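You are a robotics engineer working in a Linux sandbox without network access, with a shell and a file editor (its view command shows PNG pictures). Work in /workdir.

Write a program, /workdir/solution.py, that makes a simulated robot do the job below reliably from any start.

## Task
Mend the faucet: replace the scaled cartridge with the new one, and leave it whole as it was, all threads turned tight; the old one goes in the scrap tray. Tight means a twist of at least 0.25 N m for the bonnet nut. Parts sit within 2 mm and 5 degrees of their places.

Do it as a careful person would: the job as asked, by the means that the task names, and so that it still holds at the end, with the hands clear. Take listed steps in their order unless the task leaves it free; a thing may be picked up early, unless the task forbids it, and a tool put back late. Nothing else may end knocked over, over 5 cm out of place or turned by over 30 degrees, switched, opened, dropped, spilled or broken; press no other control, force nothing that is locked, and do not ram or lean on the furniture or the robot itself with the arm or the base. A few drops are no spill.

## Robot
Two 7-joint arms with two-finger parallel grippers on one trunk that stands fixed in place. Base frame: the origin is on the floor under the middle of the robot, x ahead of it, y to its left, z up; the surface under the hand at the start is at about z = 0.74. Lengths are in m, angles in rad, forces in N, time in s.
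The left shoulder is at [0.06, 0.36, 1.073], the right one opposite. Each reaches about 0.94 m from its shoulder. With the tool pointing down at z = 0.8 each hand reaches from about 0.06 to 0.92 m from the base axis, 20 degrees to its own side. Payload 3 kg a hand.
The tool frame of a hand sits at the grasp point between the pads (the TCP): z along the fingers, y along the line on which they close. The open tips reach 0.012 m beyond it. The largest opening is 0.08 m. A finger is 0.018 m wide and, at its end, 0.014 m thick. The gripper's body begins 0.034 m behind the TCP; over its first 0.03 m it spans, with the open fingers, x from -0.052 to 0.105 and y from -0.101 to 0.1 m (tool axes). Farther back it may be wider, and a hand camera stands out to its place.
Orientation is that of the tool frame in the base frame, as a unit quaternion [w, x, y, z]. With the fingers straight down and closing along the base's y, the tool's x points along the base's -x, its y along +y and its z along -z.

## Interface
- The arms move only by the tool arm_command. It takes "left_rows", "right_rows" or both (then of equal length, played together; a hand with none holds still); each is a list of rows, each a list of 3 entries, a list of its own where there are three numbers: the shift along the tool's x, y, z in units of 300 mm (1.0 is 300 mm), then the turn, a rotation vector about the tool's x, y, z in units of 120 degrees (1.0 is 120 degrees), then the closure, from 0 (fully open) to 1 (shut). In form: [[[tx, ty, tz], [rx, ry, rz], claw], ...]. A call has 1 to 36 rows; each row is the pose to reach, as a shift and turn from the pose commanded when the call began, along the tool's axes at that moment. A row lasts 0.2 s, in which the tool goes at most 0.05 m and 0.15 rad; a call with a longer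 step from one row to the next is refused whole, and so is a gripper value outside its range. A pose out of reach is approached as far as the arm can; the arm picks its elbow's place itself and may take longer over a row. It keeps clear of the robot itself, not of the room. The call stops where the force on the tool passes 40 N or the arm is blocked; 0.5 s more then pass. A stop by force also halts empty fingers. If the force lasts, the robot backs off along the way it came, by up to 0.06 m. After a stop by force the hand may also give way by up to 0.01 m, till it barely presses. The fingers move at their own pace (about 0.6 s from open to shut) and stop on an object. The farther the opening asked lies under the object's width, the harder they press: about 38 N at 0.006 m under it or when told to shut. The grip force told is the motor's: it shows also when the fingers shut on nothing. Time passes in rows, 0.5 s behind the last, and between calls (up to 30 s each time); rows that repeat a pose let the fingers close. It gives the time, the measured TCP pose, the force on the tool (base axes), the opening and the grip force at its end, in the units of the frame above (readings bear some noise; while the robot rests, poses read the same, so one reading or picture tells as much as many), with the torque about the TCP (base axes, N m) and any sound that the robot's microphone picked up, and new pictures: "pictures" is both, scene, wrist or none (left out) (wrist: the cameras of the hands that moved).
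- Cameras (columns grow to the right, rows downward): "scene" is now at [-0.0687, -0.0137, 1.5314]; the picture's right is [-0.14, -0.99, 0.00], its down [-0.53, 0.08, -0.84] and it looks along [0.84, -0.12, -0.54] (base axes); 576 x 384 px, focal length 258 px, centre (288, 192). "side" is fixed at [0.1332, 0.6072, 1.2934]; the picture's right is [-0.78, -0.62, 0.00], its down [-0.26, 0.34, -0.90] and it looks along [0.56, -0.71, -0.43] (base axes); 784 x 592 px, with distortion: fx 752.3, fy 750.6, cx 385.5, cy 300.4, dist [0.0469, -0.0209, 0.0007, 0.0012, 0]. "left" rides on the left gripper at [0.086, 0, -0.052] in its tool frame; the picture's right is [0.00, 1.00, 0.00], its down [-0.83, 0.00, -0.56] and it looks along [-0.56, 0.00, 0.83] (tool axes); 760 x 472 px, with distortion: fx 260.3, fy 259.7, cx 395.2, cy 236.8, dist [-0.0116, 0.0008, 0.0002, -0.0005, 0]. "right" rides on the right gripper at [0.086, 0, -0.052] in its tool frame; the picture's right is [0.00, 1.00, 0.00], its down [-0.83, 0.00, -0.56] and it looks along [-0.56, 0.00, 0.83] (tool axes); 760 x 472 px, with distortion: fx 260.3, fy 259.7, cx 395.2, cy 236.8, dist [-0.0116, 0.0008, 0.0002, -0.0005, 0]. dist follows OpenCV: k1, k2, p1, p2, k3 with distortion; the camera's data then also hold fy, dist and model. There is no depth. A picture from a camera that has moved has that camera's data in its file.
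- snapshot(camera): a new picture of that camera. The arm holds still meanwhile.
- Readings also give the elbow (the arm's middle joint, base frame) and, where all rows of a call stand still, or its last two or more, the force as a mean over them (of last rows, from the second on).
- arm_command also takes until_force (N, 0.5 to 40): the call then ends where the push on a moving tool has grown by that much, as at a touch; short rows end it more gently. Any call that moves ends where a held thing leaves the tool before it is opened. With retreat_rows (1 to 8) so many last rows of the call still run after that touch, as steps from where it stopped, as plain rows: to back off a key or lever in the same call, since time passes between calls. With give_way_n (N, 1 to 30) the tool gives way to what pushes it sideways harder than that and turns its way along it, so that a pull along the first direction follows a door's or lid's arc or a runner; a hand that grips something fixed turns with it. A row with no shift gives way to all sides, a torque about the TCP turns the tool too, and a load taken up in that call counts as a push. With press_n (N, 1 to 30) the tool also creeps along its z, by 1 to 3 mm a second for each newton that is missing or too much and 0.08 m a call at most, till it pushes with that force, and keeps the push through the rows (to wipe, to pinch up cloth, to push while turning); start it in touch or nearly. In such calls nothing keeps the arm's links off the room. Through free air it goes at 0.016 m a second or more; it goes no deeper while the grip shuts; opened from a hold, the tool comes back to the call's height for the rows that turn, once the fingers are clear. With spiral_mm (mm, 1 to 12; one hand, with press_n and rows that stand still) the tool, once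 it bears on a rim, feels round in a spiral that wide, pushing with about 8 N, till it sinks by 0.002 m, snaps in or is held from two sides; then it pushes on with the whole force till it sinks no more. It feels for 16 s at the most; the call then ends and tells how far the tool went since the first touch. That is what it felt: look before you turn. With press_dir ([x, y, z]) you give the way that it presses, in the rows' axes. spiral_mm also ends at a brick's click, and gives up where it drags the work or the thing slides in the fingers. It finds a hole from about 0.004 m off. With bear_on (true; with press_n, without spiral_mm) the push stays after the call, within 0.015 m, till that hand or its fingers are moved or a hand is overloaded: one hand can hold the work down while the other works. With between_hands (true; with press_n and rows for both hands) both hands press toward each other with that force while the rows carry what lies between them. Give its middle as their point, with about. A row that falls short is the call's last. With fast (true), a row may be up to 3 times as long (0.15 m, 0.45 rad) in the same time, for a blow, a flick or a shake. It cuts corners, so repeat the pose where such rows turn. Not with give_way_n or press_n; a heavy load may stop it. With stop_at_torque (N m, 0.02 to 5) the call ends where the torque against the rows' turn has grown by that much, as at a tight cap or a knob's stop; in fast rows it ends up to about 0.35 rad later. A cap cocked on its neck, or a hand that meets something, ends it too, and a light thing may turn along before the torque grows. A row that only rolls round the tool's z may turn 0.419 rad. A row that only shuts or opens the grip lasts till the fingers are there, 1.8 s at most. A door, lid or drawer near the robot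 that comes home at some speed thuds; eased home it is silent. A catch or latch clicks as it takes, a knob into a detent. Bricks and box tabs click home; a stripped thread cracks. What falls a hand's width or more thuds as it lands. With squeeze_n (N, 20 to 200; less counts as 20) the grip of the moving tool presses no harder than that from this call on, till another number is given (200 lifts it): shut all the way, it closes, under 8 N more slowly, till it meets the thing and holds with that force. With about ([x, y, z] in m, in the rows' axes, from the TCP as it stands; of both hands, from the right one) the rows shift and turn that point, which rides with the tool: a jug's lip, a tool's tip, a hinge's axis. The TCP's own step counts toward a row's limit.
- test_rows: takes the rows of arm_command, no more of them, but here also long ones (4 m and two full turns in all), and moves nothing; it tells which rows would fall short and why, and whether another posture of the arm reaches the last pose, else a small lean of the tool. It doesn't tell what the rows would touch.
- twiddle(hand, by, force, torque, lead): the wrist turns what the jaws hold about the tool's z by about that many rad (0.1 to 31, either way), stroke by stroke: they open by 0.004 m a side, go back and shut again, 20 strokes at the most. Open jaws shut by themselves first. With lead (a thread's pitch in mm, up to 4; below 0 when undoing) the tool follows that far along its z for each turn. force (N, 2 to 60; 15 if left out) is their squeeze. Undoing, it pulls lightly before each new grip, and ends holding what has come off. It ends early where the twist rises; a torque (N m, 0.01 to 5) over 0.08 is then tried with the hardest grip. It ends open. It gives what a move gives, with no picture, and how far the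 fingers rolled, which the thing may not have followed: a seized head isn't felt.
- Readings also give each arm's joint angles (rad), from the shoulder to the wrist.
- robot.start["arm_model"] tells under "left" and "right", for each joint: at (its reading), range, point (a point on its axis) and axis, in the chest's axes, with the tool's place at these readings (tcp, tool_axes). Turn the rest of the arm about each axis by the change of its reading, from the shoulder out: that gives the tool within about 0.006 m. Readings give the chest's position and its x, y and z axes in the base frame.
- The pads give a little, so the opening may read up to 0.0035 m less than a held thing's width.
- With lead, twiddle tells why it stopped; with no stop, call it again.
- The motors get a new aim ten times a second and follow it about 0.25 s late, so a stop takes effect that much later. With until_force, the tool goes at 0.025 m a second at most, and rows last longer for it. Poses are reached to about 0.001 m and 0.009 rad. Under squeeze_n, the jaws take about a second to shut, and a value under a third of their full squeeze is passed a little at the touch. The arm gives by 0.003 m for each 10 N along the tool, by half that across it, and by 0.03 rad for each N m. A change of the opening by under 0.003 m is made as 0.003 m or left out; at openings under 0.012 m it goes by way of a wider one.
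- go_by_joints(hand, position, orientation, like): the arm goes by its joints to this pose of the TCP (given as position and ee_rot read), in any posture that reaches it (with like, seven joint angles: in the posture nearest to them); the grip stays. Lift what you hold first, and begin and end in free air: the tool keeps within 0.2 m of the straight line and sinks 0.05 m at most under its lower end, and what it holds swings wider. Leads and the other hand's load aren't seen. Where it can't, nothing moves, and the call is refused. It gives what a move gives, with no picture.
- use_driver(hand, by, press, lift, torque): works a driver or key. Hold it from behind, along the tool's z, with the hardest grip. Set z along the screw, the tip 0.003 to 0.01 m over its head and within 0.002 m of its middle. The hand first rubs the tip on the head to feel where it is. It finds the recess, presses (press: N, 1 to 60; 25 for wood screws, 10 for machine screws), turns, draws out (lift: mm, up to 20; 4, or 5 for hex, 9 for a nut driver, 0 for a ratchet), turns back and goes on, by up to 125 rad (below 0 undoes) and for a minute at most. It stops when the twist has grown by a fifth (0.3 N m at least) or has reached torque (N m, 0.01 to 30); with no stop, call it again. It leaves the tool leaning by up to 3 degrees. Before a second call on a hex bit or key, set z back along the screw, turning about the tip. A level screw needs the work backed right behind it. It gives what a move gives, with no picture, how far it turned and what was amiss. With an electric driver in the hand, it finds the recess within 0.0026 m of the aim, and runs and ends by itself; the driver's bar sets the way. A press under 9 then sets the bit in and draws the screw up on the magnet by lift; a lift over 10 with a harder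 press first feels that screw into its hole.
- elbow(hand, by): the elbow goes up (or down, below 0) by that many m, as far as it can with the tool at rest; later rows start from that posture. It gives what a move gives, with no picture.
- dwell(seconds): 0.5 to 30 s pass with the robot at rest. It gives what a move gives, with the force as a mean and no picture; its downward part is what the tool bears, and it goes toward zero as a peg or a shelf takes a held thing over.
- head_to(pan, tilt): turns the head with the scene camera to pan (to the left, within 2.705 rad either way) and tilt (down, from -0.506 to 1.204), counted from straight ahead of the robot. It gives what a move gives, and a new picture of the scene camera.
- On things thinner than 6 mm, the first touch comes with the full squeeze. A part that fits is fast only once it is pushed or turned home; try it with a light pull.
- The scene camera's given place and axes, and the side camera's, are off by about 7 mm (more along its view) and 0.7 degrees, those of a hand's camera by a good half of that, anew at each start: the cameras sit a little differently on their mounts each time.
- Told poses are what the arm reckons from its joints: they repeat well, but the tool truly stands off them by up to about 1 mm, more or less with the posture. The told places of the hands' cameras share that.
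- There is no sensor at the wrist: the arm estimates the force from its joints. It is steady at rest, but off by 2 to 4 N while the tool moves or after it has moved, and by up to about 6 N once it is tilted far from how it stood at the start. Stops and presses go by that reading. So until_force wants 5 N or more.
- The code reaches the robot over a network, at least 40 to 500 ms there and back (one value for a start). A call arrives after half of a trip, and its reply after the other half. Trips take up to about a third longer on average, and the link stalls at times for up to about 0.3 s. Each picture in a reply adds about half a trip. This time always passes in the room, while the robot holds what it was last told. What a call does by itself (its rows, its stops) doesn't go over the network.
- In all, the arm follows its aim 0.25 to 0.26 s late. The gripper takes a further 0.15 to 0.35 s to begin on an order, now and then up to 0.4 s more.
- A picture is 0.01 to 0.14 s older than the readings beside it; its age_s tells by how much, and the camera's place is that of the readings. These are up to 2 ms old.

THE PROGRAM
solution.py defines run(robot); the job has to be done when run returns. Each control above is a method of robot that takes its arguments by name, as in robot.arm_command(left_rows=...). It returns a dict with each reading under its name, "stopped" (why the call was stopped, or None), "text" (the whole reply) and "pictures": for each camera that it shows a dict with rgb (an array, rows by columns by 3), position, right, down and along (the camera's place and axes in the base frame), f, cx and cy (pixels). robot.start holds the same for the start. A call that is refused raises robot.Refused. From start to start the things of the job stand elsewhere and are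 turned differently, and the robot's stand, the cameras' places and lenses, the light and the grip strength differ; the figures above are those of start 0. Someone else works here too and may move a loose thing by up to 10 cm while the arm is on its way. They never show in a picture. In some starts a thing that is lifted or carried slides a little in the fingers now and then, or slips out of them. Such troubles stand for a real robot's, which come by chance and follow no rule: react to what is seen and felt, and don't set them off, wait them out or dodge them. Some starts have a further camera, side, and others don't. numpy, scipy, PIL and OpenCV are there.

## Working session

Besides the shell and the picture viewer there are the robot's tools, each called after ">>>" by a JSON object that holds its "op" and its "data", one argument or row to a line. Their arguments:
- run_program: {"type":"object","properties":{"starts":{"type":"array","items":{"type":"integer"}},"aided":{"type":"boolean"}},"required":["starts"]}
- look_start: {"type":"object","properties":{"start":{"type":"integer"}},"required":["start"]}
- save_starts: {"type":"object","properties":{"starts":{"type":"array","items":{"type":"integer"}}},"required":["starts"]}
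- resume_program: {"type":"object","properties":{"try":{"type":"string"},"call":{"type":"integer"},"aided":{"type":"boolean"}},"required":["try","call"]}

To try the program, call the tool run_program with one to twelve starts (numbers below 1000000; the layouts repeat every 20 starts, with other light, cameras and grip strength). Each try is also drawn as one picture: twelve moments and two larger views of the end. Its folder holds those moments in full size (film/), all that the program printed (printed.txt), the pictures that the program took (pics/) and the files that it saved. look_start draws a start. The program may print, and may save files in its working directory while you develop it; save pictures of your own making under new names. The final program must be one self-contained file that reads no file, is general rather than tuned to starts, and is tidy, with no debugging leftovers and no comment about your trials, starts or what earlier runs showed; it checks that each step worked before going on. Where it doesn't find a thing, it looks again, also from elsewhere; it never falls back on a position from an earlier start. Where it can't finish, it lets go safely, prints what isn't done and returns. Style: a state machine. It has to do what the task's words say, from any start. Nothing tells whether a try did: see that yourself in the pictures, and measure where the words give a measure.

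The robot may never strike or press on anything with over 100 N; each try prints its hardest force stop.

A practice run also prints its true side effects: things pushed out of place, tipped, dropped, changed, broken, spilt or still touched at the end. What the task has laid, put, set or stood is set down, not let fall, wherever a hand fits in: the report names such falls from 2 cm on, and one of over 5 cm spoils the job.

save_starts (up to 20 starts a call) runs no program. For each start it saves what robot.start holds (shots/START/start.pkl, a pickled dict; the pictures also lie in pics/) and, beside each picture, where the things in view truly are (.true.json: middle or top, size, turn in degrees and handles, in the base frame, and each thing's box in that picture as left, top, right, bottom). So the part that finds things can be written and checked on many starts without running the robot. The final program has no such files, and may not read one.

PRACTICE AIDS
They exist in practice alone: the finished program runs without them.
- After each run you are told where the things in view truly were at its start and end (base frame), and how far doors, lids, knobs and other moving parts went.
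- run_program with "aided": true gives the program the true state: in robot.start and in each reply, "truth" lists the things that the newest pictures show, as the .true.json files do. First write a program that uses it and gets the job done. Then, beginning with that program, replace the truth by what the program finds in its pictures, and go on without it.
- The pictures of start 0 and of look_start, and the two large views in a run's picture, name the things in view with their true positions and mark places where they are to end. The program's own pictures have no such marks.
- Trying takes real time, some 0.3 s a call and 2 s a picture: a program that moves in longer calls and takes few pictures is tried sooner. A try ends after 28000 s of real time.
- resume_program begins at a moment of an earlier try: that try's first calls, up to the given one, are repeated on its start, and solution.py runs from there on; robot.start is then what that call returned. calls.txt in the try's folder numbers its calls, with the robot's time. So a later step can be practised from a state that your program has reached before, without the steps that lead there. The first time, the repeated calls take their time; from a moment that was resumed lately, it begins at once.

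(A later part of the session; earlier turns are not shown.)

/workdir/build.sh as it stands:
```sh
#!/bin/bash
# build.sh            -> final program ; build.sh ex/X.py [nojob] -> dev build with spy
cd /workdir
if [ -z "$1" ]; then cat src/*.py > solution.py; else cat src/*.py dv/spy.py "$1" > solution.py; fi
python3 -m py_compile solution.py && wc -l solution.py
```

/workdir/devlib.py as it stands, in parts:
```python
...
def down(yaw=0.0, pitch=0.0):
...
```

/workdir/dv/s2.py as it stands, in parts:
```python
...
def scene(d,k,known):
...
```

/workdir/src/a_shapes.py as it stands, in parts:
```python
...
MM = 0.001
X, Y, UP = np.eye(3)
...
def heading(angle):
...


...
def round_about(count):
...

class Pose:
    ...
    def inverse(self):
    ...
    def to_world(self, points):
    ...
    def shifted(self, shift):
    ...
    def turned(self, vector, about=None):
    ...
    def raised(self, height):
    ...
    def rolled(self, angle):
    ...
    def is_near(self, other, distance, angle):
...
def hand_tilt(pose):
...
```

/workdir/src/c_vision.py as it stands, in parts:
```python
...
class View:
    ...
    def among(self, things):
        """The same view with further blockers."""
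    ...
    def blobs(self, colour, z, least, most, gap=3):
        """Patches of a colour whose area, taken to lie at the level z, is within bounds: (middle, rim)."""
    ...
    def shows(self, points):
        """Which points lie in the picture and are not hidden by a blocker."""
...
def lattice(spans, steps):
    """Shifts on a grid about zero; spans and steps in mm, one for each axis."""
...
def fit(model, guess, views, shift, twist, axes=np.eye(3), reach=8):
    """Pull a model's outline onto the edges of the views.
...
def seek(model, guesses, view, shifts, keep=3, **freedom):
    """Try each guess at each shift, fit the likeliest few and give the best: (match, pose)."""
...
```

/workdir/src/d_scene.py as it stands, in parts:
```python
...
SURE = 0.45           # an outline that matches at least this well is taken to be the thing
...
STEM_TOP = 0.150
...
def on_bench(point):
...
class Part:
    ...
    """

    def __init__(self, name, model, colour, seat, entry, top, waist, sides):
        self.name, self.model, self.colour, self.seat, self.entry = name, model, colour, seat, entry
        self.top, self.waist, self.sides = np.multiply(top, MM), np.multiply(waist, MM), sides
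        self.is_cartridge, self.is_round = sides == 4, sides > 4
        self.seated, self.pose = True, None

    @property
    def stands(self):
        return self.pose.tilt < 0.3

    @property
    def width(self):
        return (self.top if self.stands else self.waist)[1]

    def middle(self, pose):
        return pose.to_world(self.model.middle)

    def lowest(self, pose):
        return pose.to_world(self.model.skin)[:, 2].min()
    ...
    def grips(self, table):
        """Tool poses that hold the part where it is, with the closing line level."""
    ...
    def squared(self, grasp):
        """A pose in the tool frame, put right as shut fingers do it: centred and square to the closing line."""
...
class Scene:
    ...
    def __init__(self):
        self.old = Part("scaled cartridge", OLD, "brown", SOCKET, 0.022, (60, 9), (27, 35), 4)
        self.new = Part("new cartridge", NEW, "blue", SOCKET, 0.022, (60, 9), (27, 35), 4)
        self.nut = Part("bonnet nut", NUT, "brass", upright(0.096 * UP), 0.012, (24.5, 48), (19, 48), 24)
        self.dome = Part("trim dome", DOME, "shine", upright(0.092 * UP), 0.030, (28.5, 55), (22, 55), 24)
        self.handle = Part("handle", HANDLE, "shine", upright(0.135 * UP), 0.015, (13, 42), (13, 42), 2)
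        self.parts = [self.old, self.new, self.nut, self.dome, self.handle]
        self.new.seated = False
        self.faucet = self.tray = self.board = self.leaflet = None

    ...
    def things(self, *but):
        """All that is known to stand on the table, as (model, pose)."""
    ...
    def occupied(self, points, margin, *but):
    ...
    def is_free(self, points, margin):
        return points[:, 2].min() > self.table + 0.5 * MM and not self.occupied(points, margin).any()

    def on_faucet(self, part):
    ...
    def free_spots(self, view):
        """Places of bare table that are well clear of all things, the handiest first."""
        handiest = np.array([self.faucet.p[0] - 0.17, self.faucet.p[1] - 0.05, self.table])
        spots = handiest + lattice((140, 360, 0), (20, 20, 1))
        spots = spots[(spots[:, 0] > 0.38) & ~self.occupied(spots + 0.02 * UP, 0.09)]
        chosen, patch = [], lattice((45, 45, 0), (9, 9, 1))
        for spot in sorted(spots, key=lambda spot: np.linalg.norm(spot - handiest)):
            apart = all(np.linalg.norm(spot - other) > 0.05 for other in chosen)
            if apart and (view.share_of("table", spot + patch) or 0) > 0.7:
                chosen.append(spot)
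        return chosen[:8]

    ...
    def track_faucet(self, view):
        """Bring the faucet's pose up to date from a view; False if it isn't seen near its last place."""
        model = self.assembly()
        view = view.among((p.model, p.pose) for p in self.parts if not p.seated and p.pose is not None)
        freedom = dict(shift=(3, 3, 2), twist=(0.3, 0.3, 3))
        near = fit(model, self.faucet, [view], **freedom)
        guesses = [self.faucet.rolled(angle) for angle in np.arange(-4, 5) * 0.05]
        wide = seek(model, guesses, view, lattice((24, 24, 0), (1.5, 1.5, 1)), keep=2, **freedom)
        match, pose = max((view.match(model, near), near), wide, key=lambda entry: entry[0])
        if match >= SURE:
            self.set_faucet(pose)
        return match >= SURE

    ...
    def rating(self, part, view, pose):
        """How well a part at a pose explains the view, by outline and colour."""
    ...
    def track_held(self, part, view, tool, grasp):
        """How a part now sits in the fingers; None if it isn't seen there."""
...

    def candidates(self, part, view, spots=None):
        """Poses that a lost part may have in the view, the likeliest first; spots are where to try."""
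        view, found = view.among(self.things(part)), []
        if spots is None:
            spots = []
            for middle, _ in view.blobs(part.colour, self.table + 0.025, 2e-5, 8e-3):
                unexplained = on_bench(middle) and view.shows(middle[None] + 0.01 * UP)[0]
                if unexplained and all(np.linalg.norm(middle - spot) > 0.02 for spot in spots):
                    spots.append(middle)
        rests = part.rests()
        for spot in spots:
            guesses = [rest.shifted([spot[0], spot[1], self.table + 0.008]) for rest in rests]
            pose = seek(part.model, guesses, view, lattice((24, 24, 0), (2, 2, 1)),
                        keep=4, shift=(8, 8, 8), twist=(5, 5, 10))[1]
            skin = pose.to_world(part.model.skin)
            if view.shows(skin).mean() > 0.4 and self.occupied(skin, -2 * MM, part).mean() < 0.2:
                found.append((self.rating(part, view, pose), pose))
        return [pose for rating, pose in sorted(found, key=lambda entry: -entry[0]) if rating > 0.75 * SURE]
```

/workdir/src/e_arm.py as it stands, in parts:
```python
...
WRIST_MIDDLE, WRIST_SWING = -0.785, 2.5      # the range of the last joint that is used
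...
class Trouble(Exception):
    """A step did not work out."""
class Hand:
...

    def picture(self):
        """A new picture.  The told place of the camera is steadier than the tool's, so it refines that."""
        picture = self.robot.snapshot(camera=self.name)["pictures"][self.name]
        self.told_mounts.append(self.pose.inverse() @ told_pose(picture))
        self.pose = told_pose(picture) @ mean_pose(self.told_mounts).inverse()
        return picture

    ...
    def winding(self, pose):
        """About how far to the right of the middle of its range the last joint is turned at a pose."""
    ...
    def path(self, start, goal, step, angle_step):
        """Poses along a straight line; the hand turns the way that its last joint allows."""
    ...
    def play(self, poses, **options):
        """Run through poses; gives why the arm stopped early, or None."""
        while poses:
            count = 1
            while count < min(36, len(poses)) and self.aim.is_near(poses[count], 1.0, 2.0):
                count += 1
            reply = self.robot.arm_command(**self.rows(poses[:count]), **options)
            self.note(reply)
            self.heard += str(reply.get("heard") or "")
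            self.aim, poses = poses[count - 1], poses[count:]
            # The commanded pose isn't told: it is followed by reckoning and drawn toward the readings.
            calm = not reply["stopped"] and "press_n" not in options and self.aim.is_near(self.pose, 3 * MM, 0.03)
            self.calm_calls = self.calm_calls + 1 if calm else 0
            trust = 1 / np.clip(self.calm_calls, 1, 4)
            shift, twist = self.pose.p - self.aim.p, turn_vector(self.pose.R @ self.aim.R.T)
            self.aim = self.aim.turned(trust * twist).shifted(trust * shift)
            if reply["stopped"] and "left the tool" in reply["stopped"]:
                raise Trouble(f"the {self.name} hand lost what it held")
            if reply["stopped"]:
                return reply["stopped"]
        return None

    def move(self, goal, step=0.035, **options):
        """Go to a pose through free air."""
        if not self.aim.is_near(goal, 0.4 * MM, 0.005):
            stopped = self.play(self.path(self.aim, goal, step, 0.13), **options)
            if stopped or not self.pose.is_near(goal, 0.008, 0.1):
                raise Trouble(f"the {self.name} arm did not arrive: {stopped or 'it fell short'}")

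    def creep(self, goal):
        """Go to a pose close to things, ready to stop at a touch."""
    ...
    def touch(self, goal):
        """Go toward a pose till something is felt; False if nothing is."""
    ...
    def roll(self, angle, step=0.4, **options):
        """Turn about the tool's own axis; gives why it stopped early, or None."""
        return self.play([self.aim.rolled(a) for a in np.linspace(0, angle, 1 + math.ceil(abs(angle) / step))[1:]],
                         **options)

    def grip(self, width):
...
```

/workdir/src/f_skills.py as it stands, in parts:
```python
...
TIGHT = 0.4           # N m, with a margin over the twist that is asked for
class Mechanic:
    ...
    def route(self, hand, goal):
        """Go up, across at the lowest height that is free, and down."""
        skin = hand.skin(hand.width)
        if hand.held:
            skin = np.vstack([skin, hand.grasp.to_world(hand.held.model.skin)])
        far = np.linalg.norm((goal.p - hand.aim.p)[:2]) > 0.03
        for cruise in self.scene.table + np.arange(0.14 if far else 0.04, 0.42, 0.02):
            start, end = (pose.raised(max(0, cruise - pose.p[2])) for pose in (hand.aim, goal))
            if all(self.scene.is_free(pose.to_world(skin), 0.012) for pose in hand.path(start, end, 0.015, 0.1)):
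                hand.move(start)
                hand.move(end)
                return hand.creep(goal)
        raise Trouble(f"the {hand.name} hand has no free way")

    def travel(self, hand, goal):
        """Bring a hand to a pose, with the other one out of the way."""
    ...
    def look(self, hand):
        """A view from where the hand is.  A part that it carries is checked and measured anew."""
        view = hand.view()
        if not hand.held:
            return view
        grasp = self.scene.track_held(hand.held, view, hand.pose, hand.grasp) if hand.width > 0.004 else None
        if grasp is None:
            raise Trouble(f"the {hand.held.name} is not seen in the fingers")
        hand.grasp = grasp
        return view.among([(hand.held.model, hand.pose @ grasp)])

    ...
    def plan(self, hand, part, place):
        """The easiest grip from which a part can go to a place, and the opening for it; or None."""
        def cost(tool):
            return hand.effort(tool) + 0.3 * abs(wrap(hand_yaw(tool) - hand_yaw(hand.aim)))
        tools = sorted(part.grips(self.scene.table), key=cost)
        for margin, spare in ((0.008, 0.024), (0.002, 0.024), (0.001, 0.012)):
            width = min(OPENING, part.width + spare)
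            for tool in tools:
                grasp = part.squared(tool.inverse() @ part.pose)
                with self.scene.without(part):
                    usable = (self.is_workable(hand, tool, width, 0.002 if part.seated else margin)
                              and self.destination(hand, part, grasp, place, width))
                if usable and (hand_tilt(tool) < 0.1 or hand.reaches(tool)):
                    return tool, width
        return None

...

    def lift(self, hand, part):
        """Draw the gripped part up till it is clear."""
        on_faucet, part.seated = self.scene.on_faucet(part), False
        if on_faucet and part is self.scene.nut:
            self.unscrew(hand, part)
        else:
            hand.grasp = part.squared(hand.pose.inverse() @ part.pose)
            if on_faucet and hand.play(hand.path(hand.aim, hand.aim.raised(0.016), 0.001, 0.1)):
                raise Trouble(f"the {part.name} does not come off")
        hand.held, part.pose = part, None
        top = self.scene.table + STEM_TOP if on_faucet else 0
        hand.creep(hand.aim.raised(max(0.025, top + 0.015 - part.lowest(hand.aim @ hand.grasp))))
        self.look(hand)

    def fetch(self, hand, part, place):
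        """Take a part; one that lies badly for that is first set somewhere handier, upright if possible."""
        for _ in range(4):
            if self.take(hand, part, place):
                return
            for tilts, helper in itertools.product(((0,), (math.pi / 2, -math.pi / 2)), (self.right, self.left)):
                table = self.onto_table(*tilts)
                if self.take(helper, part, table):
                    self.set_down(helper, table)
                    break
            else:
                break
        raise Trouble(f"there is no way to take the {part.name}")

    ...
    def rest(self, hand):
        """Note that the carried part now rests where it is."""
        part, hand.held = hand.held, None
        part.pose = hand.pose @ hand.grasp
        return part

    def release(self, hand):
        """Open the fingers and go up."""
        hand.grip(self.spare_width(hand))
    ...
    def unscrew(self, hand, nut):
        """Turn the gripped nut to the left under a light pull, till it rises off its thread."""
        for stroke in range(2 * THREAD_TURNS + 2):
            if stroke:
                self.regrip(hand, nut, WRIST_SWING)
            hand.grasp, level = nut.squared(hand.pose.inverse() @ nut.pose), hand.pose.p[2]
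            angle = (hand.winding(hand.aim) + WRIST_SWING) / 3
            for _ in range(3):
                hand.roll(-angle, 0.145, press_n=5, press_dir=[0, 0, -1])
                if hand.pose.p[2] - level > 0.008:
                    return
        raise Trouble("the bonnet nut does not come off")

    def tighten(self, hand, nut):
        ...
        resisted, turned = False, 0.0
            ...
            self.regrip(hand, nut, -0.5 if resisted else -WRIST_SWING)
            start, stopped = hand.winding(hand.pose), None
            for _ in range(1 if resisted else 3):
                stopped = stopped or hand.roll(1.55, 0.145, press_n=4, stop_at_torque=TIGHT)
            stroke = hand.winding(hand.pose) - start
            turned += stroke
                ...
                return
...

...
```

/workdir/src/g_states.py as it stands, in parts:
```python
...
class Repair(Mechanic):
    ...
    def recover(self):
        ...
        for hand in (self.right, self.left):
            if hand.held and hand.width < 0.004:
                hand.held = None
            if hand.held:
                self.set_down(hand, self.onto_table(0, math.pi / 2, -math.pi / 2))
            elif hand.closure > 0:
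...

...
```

```bash
cd /workdir; cut -c1-230 runs/022_start0/log.txt | head -230
```

```text
== SURVEY t 0.0
   c1 t2 l n8  p[0.4593, 0.4202, 1.0793] j7 -0.079 w 0.08 F[0.7, -0.5, 1.0] Tz -0.14  
   c2 pic 1 left ['pictures', 'stopped', 'taken', 'text', 'truth']
   c3 t4 l n3  p[0.4599, 0.42, 1.0802] j7 0.209 w 0.08 F[-0.1, -1.1, 1.6] Tz -0.16  
   c4 pic 2 left 
  mount left [83.0 3.5 -47.6] 2
   c5 t6 r n4  p[0.4596, -0.4199, 1.0794] j7 -0.126 w 0.08 F[0.1, 0.0, -0.5] Tz 0.03  
   c6 pic 3 right 
   c7 t7 r n3  p[0.4597, -0.4197, 1.0807] j7 -0.405 w 0.08 F[-0.5, 1.3, 0.4] Tz 0.09  
   c8 pic 4 right 
  mount right [87.7 2.1 -50.5] 2
   c9 t9 l n3  p[0.46, 0.4202, 1.0797] j7 -0.08 w 0.08 F[-0.2, 0.0, 1.6] Tz -0.07  
   c10 t11 r n8  p[0.5001, -0.1497, 1.0698] j7 0.401 w 0.08 F[-0.6, -0.3, 0.1] Tz 0.09  
   c11 pic 5 right 
  FIND faucet True [631.3 -98.9 738.9] yaw 91 tilt 0 ERR [-0.7 0.6 -1.1] yaw 0.6 tilt 0.0 true 0 3.9s
  survey tray [704.6 223.4 738.9] yaw 97 tilt 0 board [639.3 -328.0 738.9] yaw 83 tilt 0 leaflet [830.3 -274.0 738.8] yaw -2 tilt 0
   c12 pic 6 right 
  faucet True m 0.65 [631.7 -99.2 738.5] yaw 91 tilt 0 ERR [-0.3 0.3 -1.5] yaw 0.9 tilt 0.0 true 0
  survey tray [705.0 223.1 738.5] yaw 97 tilt 0 board [639.5 -328.5 738.5] yaw 83 tilt 0 leaflet [830.8 -274.8 738.5] yaw -2 tilt 0
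  candidates new cartridge ['[636.6 -240.6 746.9] yaw -72 tilt 1'] 0.5s
   c13 t18 r n7  p[0.6277, -0.2383, 0.8942] j7 0.668 w 0.08 F[-2.2, -0.9, 0.7] Tz -0.06  
   c14 pic 7 right 
   c15 t21 r n10  p[0.6297, -0.2486, 0.8943] j7 -0.485 w 0.08 F[-1.8, 1.8, 0.2] Tz -0.04  
   c16 pic 8 right 
  candidates new cartridge ['[634.9 -240.3 749.6] yaw 105 tilt 1'] 0.5s
  candidates new cartridge ['[634.5 -238.5 749.6] yaw 104 tilt 1'] 0.5s
  refine new cartridge r 0.72 [633.5 -239.6 751.2] yaw 105 tilt 0 ERR [0.2 -0.3 -0.8] yaw 0.1 tilt 0.0 true 0
  refine new cartridge r 0.72 [633.5 -239.6 751.2] yaw 105 tilt 0 ERR [0.2 -0.3 -0.8] yaw 0.2 tilt 0.0 true 0
  refine new cartridge r 0.72 [633.5 -239.6 751.2] yaw 105 tilt 0 ERR [0.2 -0.3 -0.8] yaw -0.1 tilt 0.0 true 0
  examine new cartridge True [633.5 -239.6 751.2] yaw 105 tilt 0 1.8s
== PULL_HANDLE t 20.8
  plan right handle ('[631.7 -99.2 886.5] yaw 91 tilt 0', np.float64(0.066)) 0.0s
   c17 t25 r n7  p[0.632, -0.0997, 0.9367] j7 -0.981 w 0.08 F[-1.1, -2.3, -0.1] Tz 0.09  
   c18 pic 9 right 
  faucet True m 0.68 [630.9 -99.3 739.2] yaw 90 tilt 0 ERR [-1.1 0.2 -0.8] yaw 0.1 tilt 0.0 true 0
  plan right handle None 0.7s
  plan right handle ('[630.9 -99.3 887.2] yaw 90 tilt 0', np.float64(0.066)) 0.0s
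   c19 t27 r n1  p[0.6315, -0.0994, 0.938] j7 -0.963 w 0.08 F[0.1, -1.0, -0.3] Tz -0.08  
   c20 pic 10 right 
  faucet True m 0.67 [631.2 -99.4 739.4] yaw 90 tilt 0 ERR [-0.8 0.1 -0.6] yaw 0.0 tilt 0.0 true 0
  plan right handle ('[631.2 -99.4 887.4] yaw 90 tilt 0', np.float64(0.066)) 0.0s
   c21 t29 r n2  p[0.631, -0.0991, 0.9376] j7 -0.962 w 0.0659 F[1.2, -0.2, 0.7] Tz -0.03  
   c22 t30 r n4 {'until_force': 12} p[0.6309, -0.099, 0.9222] j7 -0.965 w 0.0659 F[-2.0, 0.7, 1.7] Tz 0.07  
   c23 t32 r n7 {'until_force': 12} p[0.6315, -0.1002, 0.8869] j7 -0.93 w 0.0659 F[-1.7, 0.6, 1.4] Tz 0.11  
   c24 pic 11 right 
  faucet True m 0.70 [631.3 -99.2 740.2] yaw 90 tilt 0 ERR [-0.7 0.3 0.2] yaw 0.3 tilt 0.0 true 0
   c25 t33 r n1 {'until_force': 12} p[0.6315, -0.0999, 0.8883] j7 -0.93 w 0.0659 F[0.3, -1.4, 0.3] Tz 0.03  
   c26 t35 r n2  p[0.6318, -0.0994, 0.8883] j7 -0.93 w 0.042 F[0.2, -0.7, -0.7] Tz -0.01  
   c27 t39 r n17  p[0.6315, -0.0994, 0.904] j7 -0.941 w 0.042 F[-0.5, -0.7, -2.1] Tz -0.09 pop 
   c28 t41 r n6 {'until_force': 12} p[0.6312, -0.0987, 0.9296] j7 -0.958 w 0.042 F[1.1, -0.5, -3.1] Tz -0.06  
   c29 pic 12 right 
  held handle m 0.68 [-1.3 0.0 13.5] lean -0.4 shift [-1.1 0.0 0.4] rot 1 ERR [-0.5 -0.1 0.0] yaw -0.4 tilt 0.5 true 0
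## Trying to pull the handle off: the handle can't be brought to its place
== RECOVER t 41.0
   c30 t44 r n9  p[0.44, -0.1306, 0.8799] j7 0.052 w 0.042 F[-0.4, 1.3, -1.7] Tz -0.01  
   c31 t48 r n21 {'until_force': 12} p[0.4401, -0.1295, 0.7787] j7 0.333 w 0.042 F[-1.2, 0.1, 0.8] Tz 0.24  
   c32 pic 13 right 
  held handle m 0.66 [-1.5 -0.0 13.5] lean 0.0 shift [-0.2 -0.0 0.0] rot 1 ERR [0.8 -0.1 0.2] yaw -1.1 tilt 0.5 true 1
   c33 t50 r n1 {'until_force': 12} p[0.4403, -0.1299, 0.7741] j7 0.335 w 0.042 F[-0.8, 0.7, 1.5] Tz 0.17  
   c34 t52 r n13 {'until_force': 6} p[0.4402, -0.13, 0.7531] j7 0.372 w 0.042 F[-0.7, -0.1, 1.5] Tz 0.06  stopped in row 10 (right hand): the force on the tool changed by as much as was asked; the commanded pose now lies on the ro
   c35 pic 14 right 
  held handle m 0.63 [-1.6 -0.0 13.6] lean -0.2 shift [-0.1 0.0 0.1] rot 0 ERR [0.3 0.6 -0.4] yaw -1.4 tilt 0.2 true 0
   c36 t54 r n2  p[0.4402, -0.13, 0.7531] j7 0.372 w 0.0659 F[-0.7, -0.4, 1.4] Tz 0.06  
   c37 t55 r n4  p[0.4401, -0.1297, 0.8029] j7 0.271 w 0.0659 F[-0.2, 1.3, -2.7] Tz -0.11  
   c38 t56 r n2  p[0.4401, -0.1295, 0.803] j7 0.271 w 0.08 F[-0.5, 1.4, -2.5] Tz -0.12  
   c39 pic 15 right 
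  refine handle r 0.69 [441.4 -129.7 738.6] yaw 30 tilt 0 ERR [-0.1 0.3 -1.4] yaw 0.3 tilt 0.0 true 0
== PULL_HANDLE t 56.4
== PULL_DOME t 56.4
  plan right trim dome ('[631.3 -99.2 860.7] yaw 30 tilt 0', np.float64(0.079)) 0.0s
   c40 t58 r n3  p[0.44, -0.1301, 0.8803] j7 0.063 w 0.08 F[0.4, -0.7, -1.9] Tz -0.02  
   c41 t60 r n6  p[0.6313, -0.0986, 0.9113] j7 0.052 w 0.08 F[-0.7, 0.4, -1.8] Tz -0.06  
   c42 t61 r n1 {'until_force': 12} p[0.6313, -0.0985, 0.9111] j7 0.056 w 0.08 F[-0.8, -0.2, -1.4] Tz -0.09  
   c43 pic 16 right 
  faucet True m 0.69 [631.9 -99.4 739.0] yaw 90 tilt 0 ERR [-0.1 0.1 -1.0] yaw 0.3 tilt 0.0 true 0
  plan right trim dome ('[631.9 -99.4 859.5] yaw 30 tilt 0', np.float64(0.079)) 0.0s
   c44 t62 r n2  p[0.6312, -0.0985, 0.9111] j7 0.056 w 0.08 F[-0.8, -0.5, -1.5] Tz -0.09  
   c45 t64 r n4 {'until_force': 12} p[0.6322, -0.0992, 0.8942] j7 0.065 w 0.08 F[-1.2, 0.2, 0.6] Tz 0.02  
   c46 t66 r n7 {'until_force': 12} p[0.6321, -0.0992, 0.8596] j7 0.082 w 0.08 F[-1.8, -0.3, 2.7] Tz 0.14  
   c47 pic 17 right 
  faucet True m 0.66 [631.7 -99.5 739.8] yaw 91 tilt 0 ERR [-0.3 -0.0 -0.2] yaw 0.5 tilt 0.0 true 0
   c48 t67 r n1 {'until_force': 12} p[0.6312, -0.0992, 0.8598] j7 0.077 w 0.08 F[-1.0, -0.4, 3.4] Tz 0.07  
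   c49 t69 r n2  p[0.6315, -0.0996, 0.8598] j7 0.077 w 0.055 F[-0.4, 0.1, 2.7] Tz 0.05  
   c50 t73 r n17  p[0.6316, -0.0994, 0.8761] j7 0.066 w 0.055 F[0.1, 0.5, -2.9] Tz -0.06 pop 
   c51 t76 r n12 {'until_force': 12} p[0.6312, -0.0995, 0.9328] j7 0.033 w 0.055 F[0.1, -0.3, -1.1] Tz -0.04  
   c52 pic 18 right 
  held trim dome m 0.73 [-0.7 -0.0 28.0] lean 0.3 shift [-0.5 0.0 -0.0] rot 0 ERR [-0.6 -0.4 -0.0] yaw -179.6 tilt 0.3 true 0
   c53 t79 r n8  p[0.422, -0.2507, 0.9197] j7 -0.354 w 0.055 F[-2.1, 1.2, 0.5] Tz 0.04  
   c54 t85 r n26 {'until_force': 12} p[0.4219, -0.25, 0.7929] j7 0.017 w 0.055 F[0.2, 1.5, 0.0] Tz 0.06  
   c55 pic 19 right 
  held trim dome m 0.80 [-0.7 -0.0 27.9] lean 0.2 shift [0.1 0.0 -0.0] rot 0 ERR [-0.7 0.2 -0.1] yaw -179.7 tilt 0.3 true 0
   c56 t87 r n1 {'until_force': 12} p[0.4209, -0.2495, 0.7875] j7 0.038 w 0.055 F[0.7, -0.4, -1.5] Tz 0.03  
   c57 t90 r n13 {'until_force': 6} p[0.4213, -0.2504, 0.7677] j7 0.089 w 0.055 F[-2.1, -1.3, 2.0] Tz 0.03  stopped in row 10 (right hand): the force on the tool changed by as much as was asked; the commanded pose now lies on the 
   c58 pic 20 right 
  held trim dome m 0.75 [-0.5 -0.0 27.9] lean 0.1 shift [0.2 0.0 -0.1] rot 0 ERR [-0.7 -0.1 -0.1] yaw -179.2 tilt 0.2 true 0
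   c59 t91 r n2  p[0.4214, -0.2504, 0.7677] j7 0.089 w 0.079 F[-1.8, -1.0, 1.9] Tz 0.02  
   c60 t93 r n4  p[0.4207, -0.2504, 0.817] j7 -0.096 w 0.079 F[-0.6, 0.8, -3.3] Tz -0.18  
   c61 t94 r n2  p[0.4209, -0.2502, 0.817] j7 -0.094 w 0.079 F[-0.6, 0.8, -3.1] Tz -0.18  
   c62 pic 21 right 
  refine trim dome r 0.78 [421.7 -250.4 739.7] yaw 90 tilt 0 ERR [-0.3 -0.4 -0.3] yaw -179.2 tilt 0.0 true 0
== UNSCREW_NUT t 93.6
  plan right bonnet nut ('[631.7 -99.5 860.3] yaw 31 tilt 0', np.float64(0.072)) 0.0s
   c63 t95 r n2  p[0.4208, -0.2493, 0.88] j7 -0.321 w 0.079 F[-1.0, 0.0, -1.6] Tz -0.02  
   c64 t97 r n8  p[0.6311, -0.0994, 0.9102] j7 0.07 w 0.079 F[-2.1, -1.3, -2.0] Tz 0.11  
   c65 pic 22 right 
  faucet True m 0.70 [631.9 -99.6 739.2] yaw 90 tilt 0 ERR [-0.1 -0.1 -0.8] yaw 0.3 tilt 0.0 true 0
  plan right bonnet nut ('[631.9 -99.6 859.7] yaw 30 tilt 0', np.float64(0.072)) 0.0s
   c66 t99 r n2  p[0.6312, -0.0996, 0.9106] j7 0.068 w 0.072 F[-1.7, -0.5, -1.6] Tz 0.12  
   c67 t101 r n4 {'until_force': 12} p[0.631, -0.0992, 0.8951] j7 0.086 w 0.072 F[0.2, 0.8, 0.4] Tz 0.11  
   c68 t103 r n8 {'until_force': 12} p[0.6331, -0.0996, 0.8596] j7 0.105 w 0.072 F[0.1, 2.6, 2.1] Tz 0.04  
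   c69 pic 23 right 
  faucet True m 0.69 [632.0 -99.1 739.6] yaw 90 tilt 0 ERR [-0.0 0.4 -0.4] yaw 0.4 tilt 0.0 true 0
   c70 t104 r n1 {'until_force': 12} p[0.632, -0.0995, 0.8601] j7 0.106 w 0.072 F[1.6, 2.3, 1.7] Tz -0.02  
   c71 t106 r n2  p[0.6319, -0.0993, 0.8602] j7 0.105 w 0.0483 F[2.5, 1.4, 1.3] Tz -0.02  
   c72 t108 r n8 {'press_n': 5, 'press_dir': [0, 0, -1]} p[0.6318, -0.0993, 0.8605] j7 -0.859 w 0.0483 F[-2.3, -0.6, -5.7] Tz 0.04  
   c73 t110 r n8 {'press_n': 5, 'press_dir': [0, 0, -1]} p[0.6318, -0.0991, 0.8605] j7 -1.826 w 0.0483 F[-0.2, 0.9, -4.4] Tz -0.1  
   c74 t113 r n8 {'press_n': 5, 'press_dir': [0, 0, -1]} p[0.6318, -0.0992, 0.8608] j7 -2.805 w 0.0483 F[1.6, 1.4, -4.2] Tz 0.06  
   c75 t114 r n2  p[0.6318, -0.0991, 0.8608] j7 -2.803 w 0.0664 F[2.0, 0.2, 1.5] Tz 0.06  
   c76 t116 r n5  p[0.6325, -0.0992, 0.8624] j7 -1.058 w 0.0664 F[-0.5, -1.4, -0.7] Tz -0.09  
   c77 t118 r n5  p[0.6317, -0.0992, 0.8613] j7 0.682 w 0.0664 F[-1.3, 0.0, -1.5] Tz -0.03  
   c78 t119 r n3  p[0.6312, -0.0986, 0.8607] j7 1.723 w 0.0664 F[0.0, -0.2, -0.2] Tz 0.03  
   c79 t120 r n1  p[0.632, -0.1, 0.8599] j7 1.714 w 0.0664 F[-1.2, 0.3, 0.0] Tz 0.09  
   c80 pic 24 right 
  refine bonnet nut r 0.70 [632.1 -99.7 836.5] yaw 90 tilt 0 ERR [0.1 -0.7 -0.5] yaw -1.6 tilt 0.0 true 0
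   c81 t121 r n1 {'until_force': 12} p[0.632, -0.0998, 0.8613] j7 1.721 w 0.0664 F[-1.9, -0.2, -1.1] Tz 0.04  
   c82 t123 r n2  p[0.6319, -0.0998, 0.8612] j7 1.721 w 0.047 F[-4.4, -1.8, 1.2] Tz 0.04  
   c83 t126 r n12 {'press_n': 5, 'press_dir': [0, 0, -1]} p[0.6321, -0.0994, 0.8616] j7 0.194 w 0.047 F[1.1, 3.5, -5.4] Tz -0.05  
   c84 t129 r n12 {'press_n': 5, 'press_dir': [0, 0, -1]} p[0.6316, -0.0989, 0.8622] j7 -1.326 w 0.047 F[1.1, 1.0, -3.7] Tz -0.06  
   c85 t132 r n12 {'press_n': 5, 'press_dir': [0, 0, -1]} p[0.6315, -0.0993, 0.8626] j7 -2.84 w 0.047 F[-1.5, 0.1, -5.5] Tz -0.04  
   c86 t134 r n2  p[0.6315, -0.0993, 0.8626] j7 -2.836 w 0.0661 F[-0.7, -1.5, -1.5] Tz -0.08  
   c87 t136 r n5  p[0.6317, -0.0996, 0.8651] j7 -1.091 w 0.0661 F[-1.2, -0.7, -1.1] Tz -0.16  
## Trying to unscrew the bonnet nut: row 1 steps farther than a row can; nothing moved
== RECOVER t 135.6
   c88 t137 r n2  p[0.6321, -0.0998, 0.8648] j7 -1.101 w 0.08 F[-1.4, 0.4, 0.8] Tz -0.11  
   c89 t138 r n4  p[0.6318, -0.1002, 0.915] j7 -1.14 w 0.08 F[0.8, 1.2, -2.7] Tz -0.15  
== UNSCREW_NUT t 138.5
  plan right bonnet nut ('[632.1 -99.7 863.7] yaw 30 tilt 26', np.float64(0.072)) 0.1s
   c92 t143 r n14  p[0.6325, -0.0989, 0.9126] j7 -0.012 w 0.08 F[2.7, -0.4, -0.2] Tz 0.14  
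   c93 t144 r n1 {'until_force': 12} p[0.6323, -0.0993, 0.9141] j7 -0.01 w 0.08 F[-0.4, -0.4, -1.8] Tz -0.03  
   c94 pic 25 right 
  refine bonnet nut r 0.70 [631.6 -99.4 837.8] yaw 90 tilt 0 ERR [-0.4 -0.4 -0.2] yaw 72.3 tilt 0.0 true 0
  plan right bonnet nut ('[631.6 -99.4 865.1] yaw 30 tilt 26', np.float64(0.072)) 0.1s
   c97 t146 r n2  p[0.6322, -0.0996, 0.9139] j7 -0.019 w 0.072 F[0.0, -0.4, -2.0] Tz -0.03  
   c98 t147 r n3 {'until_force': 12} p[0.6312, -0.099, 0.9] j7 0.002 w 0.072 F[-0.9, 0.2, -1.5] Tz 0.15  
   c99 t149 r n7 {'until_force': 12} p[0.6315, -0.0995, 0.865] j7 0.0 w 0.072 F[0.7, -1.2, -1.0] Tz 0.09  
   c100 pic 26 right 
  refine bonnet nut r 0.66 [631.3 -99.3 838.0] yaw 90 tilt 0 ERR [-0.7 -0.3 -0.0] yaw 72.2 tilt 0.0 true 0
   c101 t152 r n2  p[0.6315, -0.0997, 0.8649] j7 -0.002 w 0.0473 F[0.4, -1.5, 0.3] Tz 0.14  
   c102 t154 r n8 {'press_n': 5, 'press_dir': [0, 0, -1]} p[0.6228, -0.0969, 0.8721] j7 -0.602 w 0.0382 F[-3.4, 0.2, 1.2] Tz 0.04  stopped in row 8 (right hand): the held thing left the tool; the commanded pose is now the measured
## Trying to unscrew the bonnet nut: the right hand lost what it held
== RECOVER t 153.7
   c103 t156 r n2  p[0.6229, -0.0963, 0.8727] j7 -0.627 w 0.0626 F[0.9, 0.3, -3.2] Tz -0.03  
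   c104 t157 r n4  p[0.6229, -0.096, 0.9221] j7 -0.681 w 0.0626 F[1.7, 0.7, -2.5] Tz -0.01  
   c105 t159 r n2  p[0.6229, -0.096, 0.9219] j7 -0.681 w 0.08 F[1.0, 0.5, -2.4] Tz 0.0  
== UNSCREW_NUT t 158.8
  plan right bonnet nut ('[631.3 -99.3 865.2] yaw 30 tilt 26', np.float64(0.072)) 0.1s
   c108 t162 r n10  p[0.6316, -0.0993, 0.9145] j7 0.04 w 0.08 F[-0.3, -0.3, -0.7] Tz 0.05  
   c109 t162 r n1 {'until_force': 12} p[0.6307, -0.0997, 0.9155] j7 0.023 w 0.08 F[0.2, 0.9, -3.0] Tz 0.05  
   c110 pic 27 right 
  refine bonnet nut r 0.73 [631.6 -99.8 838.0] yaw 90 tilt 0 ERR [-0.4 -0.8 0.0] yaw 23.2 tilt 0.0 true 0
  plan right bonnet nut ('[631.6 -99.8 865.2] yaw 30 tilt 26', np.float64(0.072)) 0.1s
   c113 t164 r n2  p[0.6308, -0.0999, 0.9157] j7 0.023 w 0.072 F[-0.1, 0.6, -2.3] Tz 0.05  
   c114 t166 r n4 {'until_force': 12} p[0.6312, -0.0997, 0.9004] j7 0.037 w 0.072 F[0.5, 0.8, -2.4] Tz 0.11  
   c115 t168 r n8 {'until_force': 12} p[0.6324, -0.1, 0.8648] j7 0.072 w 0.072 F[1.5, -0.8, -1.2] Tz 0.14  
   c116 pic 28 right 
  refine bonnet nut r 0.66 [631.3 -99.8 838.1] yaw 90 tilt 0 ERR [-0.7 -0.8 0.1] yaw 23.2 tilt 0.0 true 0
   c117 t169 r n1 {'until_force': 12} p[0.6313, -0.1001, 0.8648] j7 0.073 w 0.072 F[1.4, -0.2, -2.1] Tz 0.07  
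   c118 t171 r n2  p[0.6312, -0.0997, 0.8649] j7 0.073 w 0.0481 F[0.2, -0.7, -1.4] Tz 0.05  
   c119 t173 r n8 {'press_n': 5, 'press_dir': [0, 0, -1]} p[0.6228, -0.097, 0.872] j7 -0.595 w 0.0384 F[-13.5, -2.7, 5.9] Tz -0.11  stopped in row 8 (right hand): the force on the tool passed its limit at 40 N (the readings are fr
   c120 t176 r n8 {'press_n': 5, 'press_dir': [0, 0, -1]} p[0.6241, -0.1064, 0.8767] j7 -1.464 w 0.037 F[2.1, -9.0, -4.3] Tz -0.5  
   c121 t177 r n13 {'until_force': 12} p[0.6245, -0.1068, 0.8771] j7 -1.489 w 0.0363 F[1.8, -1.3, -0.2] Tz -0.03  stopped in row 3 (right hand): the force on the tool changed by as much as was asked; the commanded pose now lies on
## Trying to unscrew the bonnet nut: the right arm did not arrive: stopped in row 3 (right hand): the force on the tool changed by as much as was asked; the commanded pose now lies on the row's line, as far along as the tool got
== RECOVER t 176.7
   c123 t178 r n2  p[0.6223, -0.1076, 0.9394] j7 -1.63 w 0.0 F[-0.6, -0.6, -2.6] Tz -0.01  
   c124 t183 r n21  p[0.4426, -0.0088, 0.9401] j7 0.826 w 0.0 F[0.2, 1.2, -1.6] Tz 0.13  
   c125 t189 r n30 {'until_force': 12} p[0.4427, -0.0088, 0.7905] j7 1.932 w 0.0 F[-0.7, -0.3, -0.9] Tz 0.12  
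   c126 pic 29 right 
## Trying to get the hands free: the bonnet nut is not seen in the fingers
== RECOVER t 189.3
   c127 t191 r n2  p[0.4428, -0.0089, 0.7906] j7 1.932 w 0.0239 F[-0.7, -0.4, -0.7] Tz 0.12  
   c128 t192 r n4  p[0.4422, -0.0089, 0.841] j7 1.667 w 0.0239 F[-1.0, -2.9, -3.8] Tz 0.06  
   c129 t194 r n2  p[0.4423, -0.0089, 0.8412] j7 1.669 w 0.0798 F[-0.9, -2.7, -3.8] Tz 0.07  
== UNSCREW_NUT t 193.8
   c130 t195 r n2  p[0.4425, -0.0094, 0.8789] j7 1.381 w 0.0798 F[0.2, -0.7, -3.9] Tz 0.09  
   c131 t197 r n8  p[0.4991, -0.1496, 1.0709] j7 0.367 w 0.0798 F[-0.2, 0.7, -1.1] Tz -0.05  
   c132 t198 r n1 {'until_force': 12} p[0.5002, -0.1492, 1.071] j7 0.368 w 0.0798 F[-1.4, 0.4, -0.7] Tz -0.05  
   c133 pic 30 right 
  faucet True m 0.52 [632.3 -99.9 737.6] yaw 91 tilt 0 ERR [0.3 -0.4 -2.4] yaw 0.9 tilt 0.0 true 0
  survey tray [706.4 223.4 737.6] yaw 97 tilt 0 board [640.1 -329.5 737.7] yaw 83 tilt 0 leaflet [831.9 -275.5 737.6] yaw -2 tilt 0
  candidates bonnet nut [] 0.2s
   c134 t201 r n8  p[0.4597, -0.4196, 1.0821] j7 -0.194 w 0.0798 F[-2.1, 1.2, -0.6] Tz -0.04  
   c135 t202 r n1 {'until_force': 12} p[0.4605, -0.4193, 1.0809] j7 -0.19 w 0.0798 F[-1.6, 1.4, -0.2] Tz 0.05  
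   c136 t205 l n8  p[0.5003, 0.1512, 1.0707] j7 0.414 w 0.08 F[0.2, 1.0, 0.2] Tz -0.1  
   c137 pic 31 left 
  faucet True m 0.53 [631.1 -100.8 737.7] yaw 90 tilt 0 ERR [-0.9 -1.3 -2.3] yaw 0.4 tilt 0.0 true 0
  survey tray [707.1 222.6 737.7] yaw 97 tilt 0 board [640.1 -329.5 737.7] yaw 83 tilt 0 leaflet [829.9 -277.8 737.7] yaw -3 tilt 0
  candidates bonnet nut [] 1.1s
   c138 t209 l n8  p[0.4607, 0.4194, 1.0804] j7 -0.084 w 0.08 F[0.6, -0.5, 0.5] Tz -0.12  
   c139 t212 r n8  p[0.6805, -0.2495, 1.0706] j7 0.237 w 0.0798 F[0.2, 0.5, -0.1] Tz -0.05  
   c140 pic 32 right 
  faucet True m 0.53 [630.6 -98.8 736.3] yaw 90 tilt 0 ERR [-1.4 0.7 -3.7] yaw -0.1 tilt 0.0 true 0
  survey tray [705.1 224.5 736.3] yaw 95 tilt 0 board [639.0 -329.2 736.5] yaw 83 tilt 0 leaflet [829.3 -284.4 736.3] yaw -2 tilt 0
  candidates bonnet nut [] 0.0s
   c141 t214 r n8  p[0.4597, -0.4194, 1.0796] j7 -0.216 w 0.0798 F[1.4, 2.5, -0.5] Tz 0.1  
   c142 t217 l n8  p[0.6794, 0.2509, 1.0707] j7 0.15 w 0.08 F[0.2, 0.5, 0.3] Tz -0.04  
   c143 pic 33 left 
  faucet True m 0.52 [629.4 -102.6 737.6] yaw 90 tilt 0 
  survey tray [705.1 222.3 737.6] yaw 97 tilt 0 board [639.0 -329.2 736.5] yaw 83 tilt 0 leaflet [828.0 -272.5 737.6] yaw -3 tilt 0
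  candidates bonnet nut [] 0.2s
   c144 t221 l n8  p[0.4609, 0.4195, 1.0792] j7 -0.091 w 0.08 F[-0.5, 0.6, 1.7] Tz -0.16  
   c145 t222 r n4  p[0.4795, -0.3599, 1.0702] j7 -0.014 w 0.0798 F[-1.3, -0.7, 2.4] Tz -0.05  
   c146 pic 34 right 
  faucet True m 0.58 [631.4 -99.4 738.0] yaw 90 tilt 0 ERR [-0.6 0.1 -2.0] yaw 0.3 tilt 0.0 true 0
  survey tray [706.7 219.8 738.0] yaw 96 tilt 0 board [640.0 -328.8 738.0] yaw 83 tilt 0 leaflet [830.8 -274.6 738.0] yaw -2 tilt 0
  candidates bonnet nut [] 0.0s
   c147 t224 r n4  p[0.4602, -0.4206, 1.0802] j7 -0.215 w 0.0798 F[-0.1, 1.3, -0.3] Tz 0.08  
   c148 t226 l n4  p[0.4792, 0.361, 1.0702] j7 0.0 w 0.08 F[-0.8, 0.3, -0.8] Tz -0.02  
   c149 pic 35 left 
  faucet True m 0.53 [628.6 -100.0 739.9] yaw 90 tilt 0 
  survey tray [705.3 220.2 740.0] yaw 96 tilt 0 board [640.0 -328.8 738.0] yaw 83 tilt 0 leaflet [830.8 -274.6 738.0] yaw -2 tilt 0
  candidates bonnet nut [] 0.0s
   c150 t228 l n4  p[0.4592, 0.4203, 1.0797] j7 -0.079 w 0.08 F[0.8, 1.0, 0.9] Tz -0.01  
   c151 t232 r n13  p[0.6207, 0.0002, 1.0699] j7 0.653 w 0.0798 F[-0.9, 0.7, 1.9] Tz -0.04  
   c152 pic 36 right 
  faucet True m 0.51 [631.3 -100.9 738.2] yaw 91 tilt 0 ERR [-0.7 -1.4 -1.8] yaw 0.7 tilt 0.0 true 0
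  survey tray [709.7 223.3 738.1] yaw 97 tilt 0 board [639.4 -329.5 738.2] yaw 83 tilt 0 leaflet [829.9 -270.6 738.2] yaw -2 tilt 0
  candidates bonnet nut [] 1.5s
   c153 t237 r n13  p[0.4602, -0.4202, 1.0799] j7 -0.222 w 0.0798 F[0.0, 1.5, -0.2] Tz 0.03  
   c154 t240 l n13  p[0.6202, 0.0, 1.0696] j7 0.56 w 0.08 F[-0.9, -0.1, -0.5] Tz -0.01  
   c155 pic 37 left 
```

```bash
cd /workdir && cat > rep.py <<'E'
def rep(f,*pairs):
    p='/workdir/'+(f if '/' in f else 'src/'+f); s=open(p).read()
    for a,b in zip(pairs[::2],pairs[1::2]):
        assert s.count(a)==1,(f,s.count(a),a[:80])
        s=s.replace(a,b)
    open(p,'w').write(s)
def between(f,a,b,new):
    p='/workdir/src/'+f; s=open(p).read(); i=s.index(a); j=s.index(b,i+1) if b else len(s)
    open(p,'w').write(s[:i]+new+s[j:])
E
python3 - <<'E'
from rep import *
rep('d_scene.py','0.015, (13, 42), (13, 42), 2)','0.015, (14.5, 42), (14.5, 42), 2)',
'return points[:, 2].min() > self.table + 0.5 * MM and','return points[:, 2].min() > self.table - 2 * MM and',
'''        handiest = np.array([self.faucet.p[0] - 0.17, self.faucet.p[1] - 0.05, self.table])
        spots = handiest + lattice((140, 360, 0), (20, 20, 1))
        spots = spots[(spots[:, 0] > 0.38) & ~self.occupied(spots + 0.02 * UP, 0.09)]''',
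'''        handiest = self.faucet.p - 0.15 * X
        spots = handiest + lattice((140, 400, 0), (20, 20, 1))
        spots = spots[(spots[:, 0] > 0.4) & ~self.occupied(spots + 0.02 * UP, 0.085)]''',
'''        freedom = dict(shift=(3, 3, 2), twist=(0.3, 0.3, 3))
        near = fit(model, self.faucet, [view], **freedom)''','''        is_close = np.linalg.norm(view.camera.pose.p - self.faucet.p) < 0.33
        freedom = dict(shift=(3, 3, 2 if is_close else 0.05), twist=(0.3, 0.3, 3))
        near = fit(model, self.faucet, [view], **freedom)''')
between('d_scene.py','    def candidates(',None,'''    def perched(self, part, view):
        """The likeliest pose that a part may have on top of the faucet."""
        seat, rise = self.seat(part), (STEM_TOP - part.seat.p[2]) / 2
        leans = [0 * X] + [0.25 * heading(angle) for angle in round_about(6)]
        guesses = [seat.rolled(roll).turned(lean, part.middle(seat)).raised(rise) for lean in leans
                   for roll in round_about(24 if part is self.handle else 1)]
        pose = seek(part.model, guesses, view, lattice((6, 6, rise / MM + 2), (2, 2, 2)),
                    shift=(4, 4, 4), twist=(5, 5, 10))[1]
        return [pose] if pose.p[2] > seat.p[2] - 0.006 else []

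    def candidates(self, part, view, spots=None):
        """Poses that a lost part may have in the view, the likeliest first; spots are where to try."""
        view = view.among(self.things(part))
        if spots is None:
            spots = []
            for middle, _ in view.blobs(part.colour, self.table + 0.025, 2e-5, 8e-3):
                unexplained = on_bench(middle) and view.shows(middle[None] + 0.01 * UP)[0]
                if unexplained and all(np.linalg.norm(middle - spot) > 0.02 for spot in spots):
                    spots.append(middle)
        poses, rests = self.perched(part, view) if part.was_handled else [], part.rests()
        for spot in spots:
            guesses = [rest.shifted([spot[0], spot[1], self.table + 0.008]) for rest in rests]
            pose = seek(part.model, guesses, view, lattice((24, 24, 0), (2, 2, 1)),
                        keep=4, shift=(8, 8, 8), twist=(5, 5, 10))[1]
            skin = pose.to_world(part.model.skin)
            if view.shows(skin).mean() > 0.4 and self.occupied(skin, -2 * MM, part).mean() < 0.2:
                poses.append(pose)
        rated = sorted(((self.rating(part, view, pose), pose) for pose in poses), key=lambda entry: -entry[0])
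        return [pose for rating, pose in rated if rating > 0.75 * SURE]
''')
rep('d_scene.py',"poses, rests = self.perched(part, view) if part.was_handled else [], part.rests()","poses, rests = self.perched(part, view), part.rests()")
rep('e_arm.py','''        return self.play([self.aim.rolled(a) for a in np.linspace(0, angle, 1 + math.ceil(abs(angle) / step))[1:]],
                         **options)
''','''        calls = math.ceil(abs(angle) / 1.7)
        for _ in range(calls):
            angles = np.linspace(0, angle / calls, 1 + math.ceil(abs(angle) / calls / step))[1:]
            stopped = self.play([self.aim.rolled(a) for a in angles], **options)
            if stopped:
                return stopped
        return None
''',
'''            if reply["stopped"] and "left the tool" in reply["stopped"]:
''','''            if "left the tool" in (reply["stopped"] or "") or (self.held and self.is_empty):
''',
'''    def picture(self):''','''    @property
    def is_empty(self):
        return self.width < 0.004

    def picture(self):''',
'''            if stopped or not self.pose.is_near(goal, 0.008, 0.1):
                raise Trouble(f"the {self.name} arm did not arrive: {stopped or 'it fell short'}")''',
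'''            if stopped or not self.pose.is_near(goal, 0.008, 0.1):
                raise Trouble(f"the {self.name} arm {'met something' if stopped else 'fell short'}")''')
rep('f_skills.py','''                hand.move(start)
                hand.move(end)
                return hand.creep(goal)
''','''                hand.move(start)
                hand.move(end)
                if end.p[2] > goal.p[2]:
                    hand.creep(goal)
                return
''',
'''        grasp = self.scene.track_held(hand.held, view, hand.pose, hand.grasp) if hand.width > 0.004 else None
''','''        grasp = self.scene.track_held(hand.held, view, hand.pose, hand.grasp)
''',
'''        tools = sorted(part.grips(self.scene.table), key=cost)
''','''        tools, on_faucet = sorted(part.grips(self.scene.table), key=cost), self.scene.on_faucet(part)
        if on_faucet and part is self.scene.nut:
            tools = [tool for tool in tools if hand_tilt(tool) < 0.1]
''',"0.002 if part.seated else margin","0.002 if on_faucet else margin",
'''            angle = (hand.winding(hand.aim) + WRIST_SWING) / 3
            for _ in range(3):
                hand.roll(-angle, 0.145, press_n=5, press_dir=[0, 0, -1])
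''','''            angle = (hand.winding(hand.aim) + WRIST_SWING) / 3
            for _ in range(3):
                if hand.roll(-angle, 0.145, press_n=5, press_dir=[0, 0, -1]):
                    raise Trouble("the hand is stopped while it undoes the bonnet nut")
''',
'''            start, stopped = hand.winding(hand.pose), None
            for _ in range(1 if resisted else 3):
                stopped = stopped or hand.roll(1.55, 0.145, press_n=4, stop_at_torque=TIGHT)
''','''            start = hand.winding(hand.pose)
            stopped = hand.roll(1.5 if resisted else 2 * WRIST_SWING - 0.3, 0.145, press_n=4, stop_at_torque=TIGHT)
''')
between('f_skills.py','    def lift(','    def fetch(','''    def lift(self, hand, part):
        """Draw the gripped part up till it is clear; if it sticks, it is let back down."""
        on_faucet, part.seated = self.scene.on_faucet(part), False
        hand.grasp = part.squared(hand.pose.inverse() @ part.pose)
        if on_faucet and part is self.scene.nut:
            self.unscrew(hand, part)
        start = hand.aim
        clear = self.scene.table + STEM_TOP + 0.015 - part.lowest(start @ hand.grasp) if on_faucet else 0.025
        stuck = on_faucet and hand.play(hand.path(start, start.raised(0.012), 0.001, 0.1))
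        if stuck or hand.play(hand.path(hand.aim, start.raised(max(clear, 0.025)), 0.005, 0.1), until_force=12):
            hand.touch(start)
            raise Trouble(f"the {part.name} does not come free")
        hand.held, part.pose = part, None
        self.look(hand)

''')
rep('g_states.py','''            if hand.held and hand.width < 0.004:
                hand.held = None
            if hand.held:
''','''            part, hand.held = hand.held, None
            if part:
                hand.play([hand.aim] * 4)
            if part and not hand.is_empty:
                hand.held = part
''')
E
./build.sh ex/dev.py
```

```text
1665 solution.py
```

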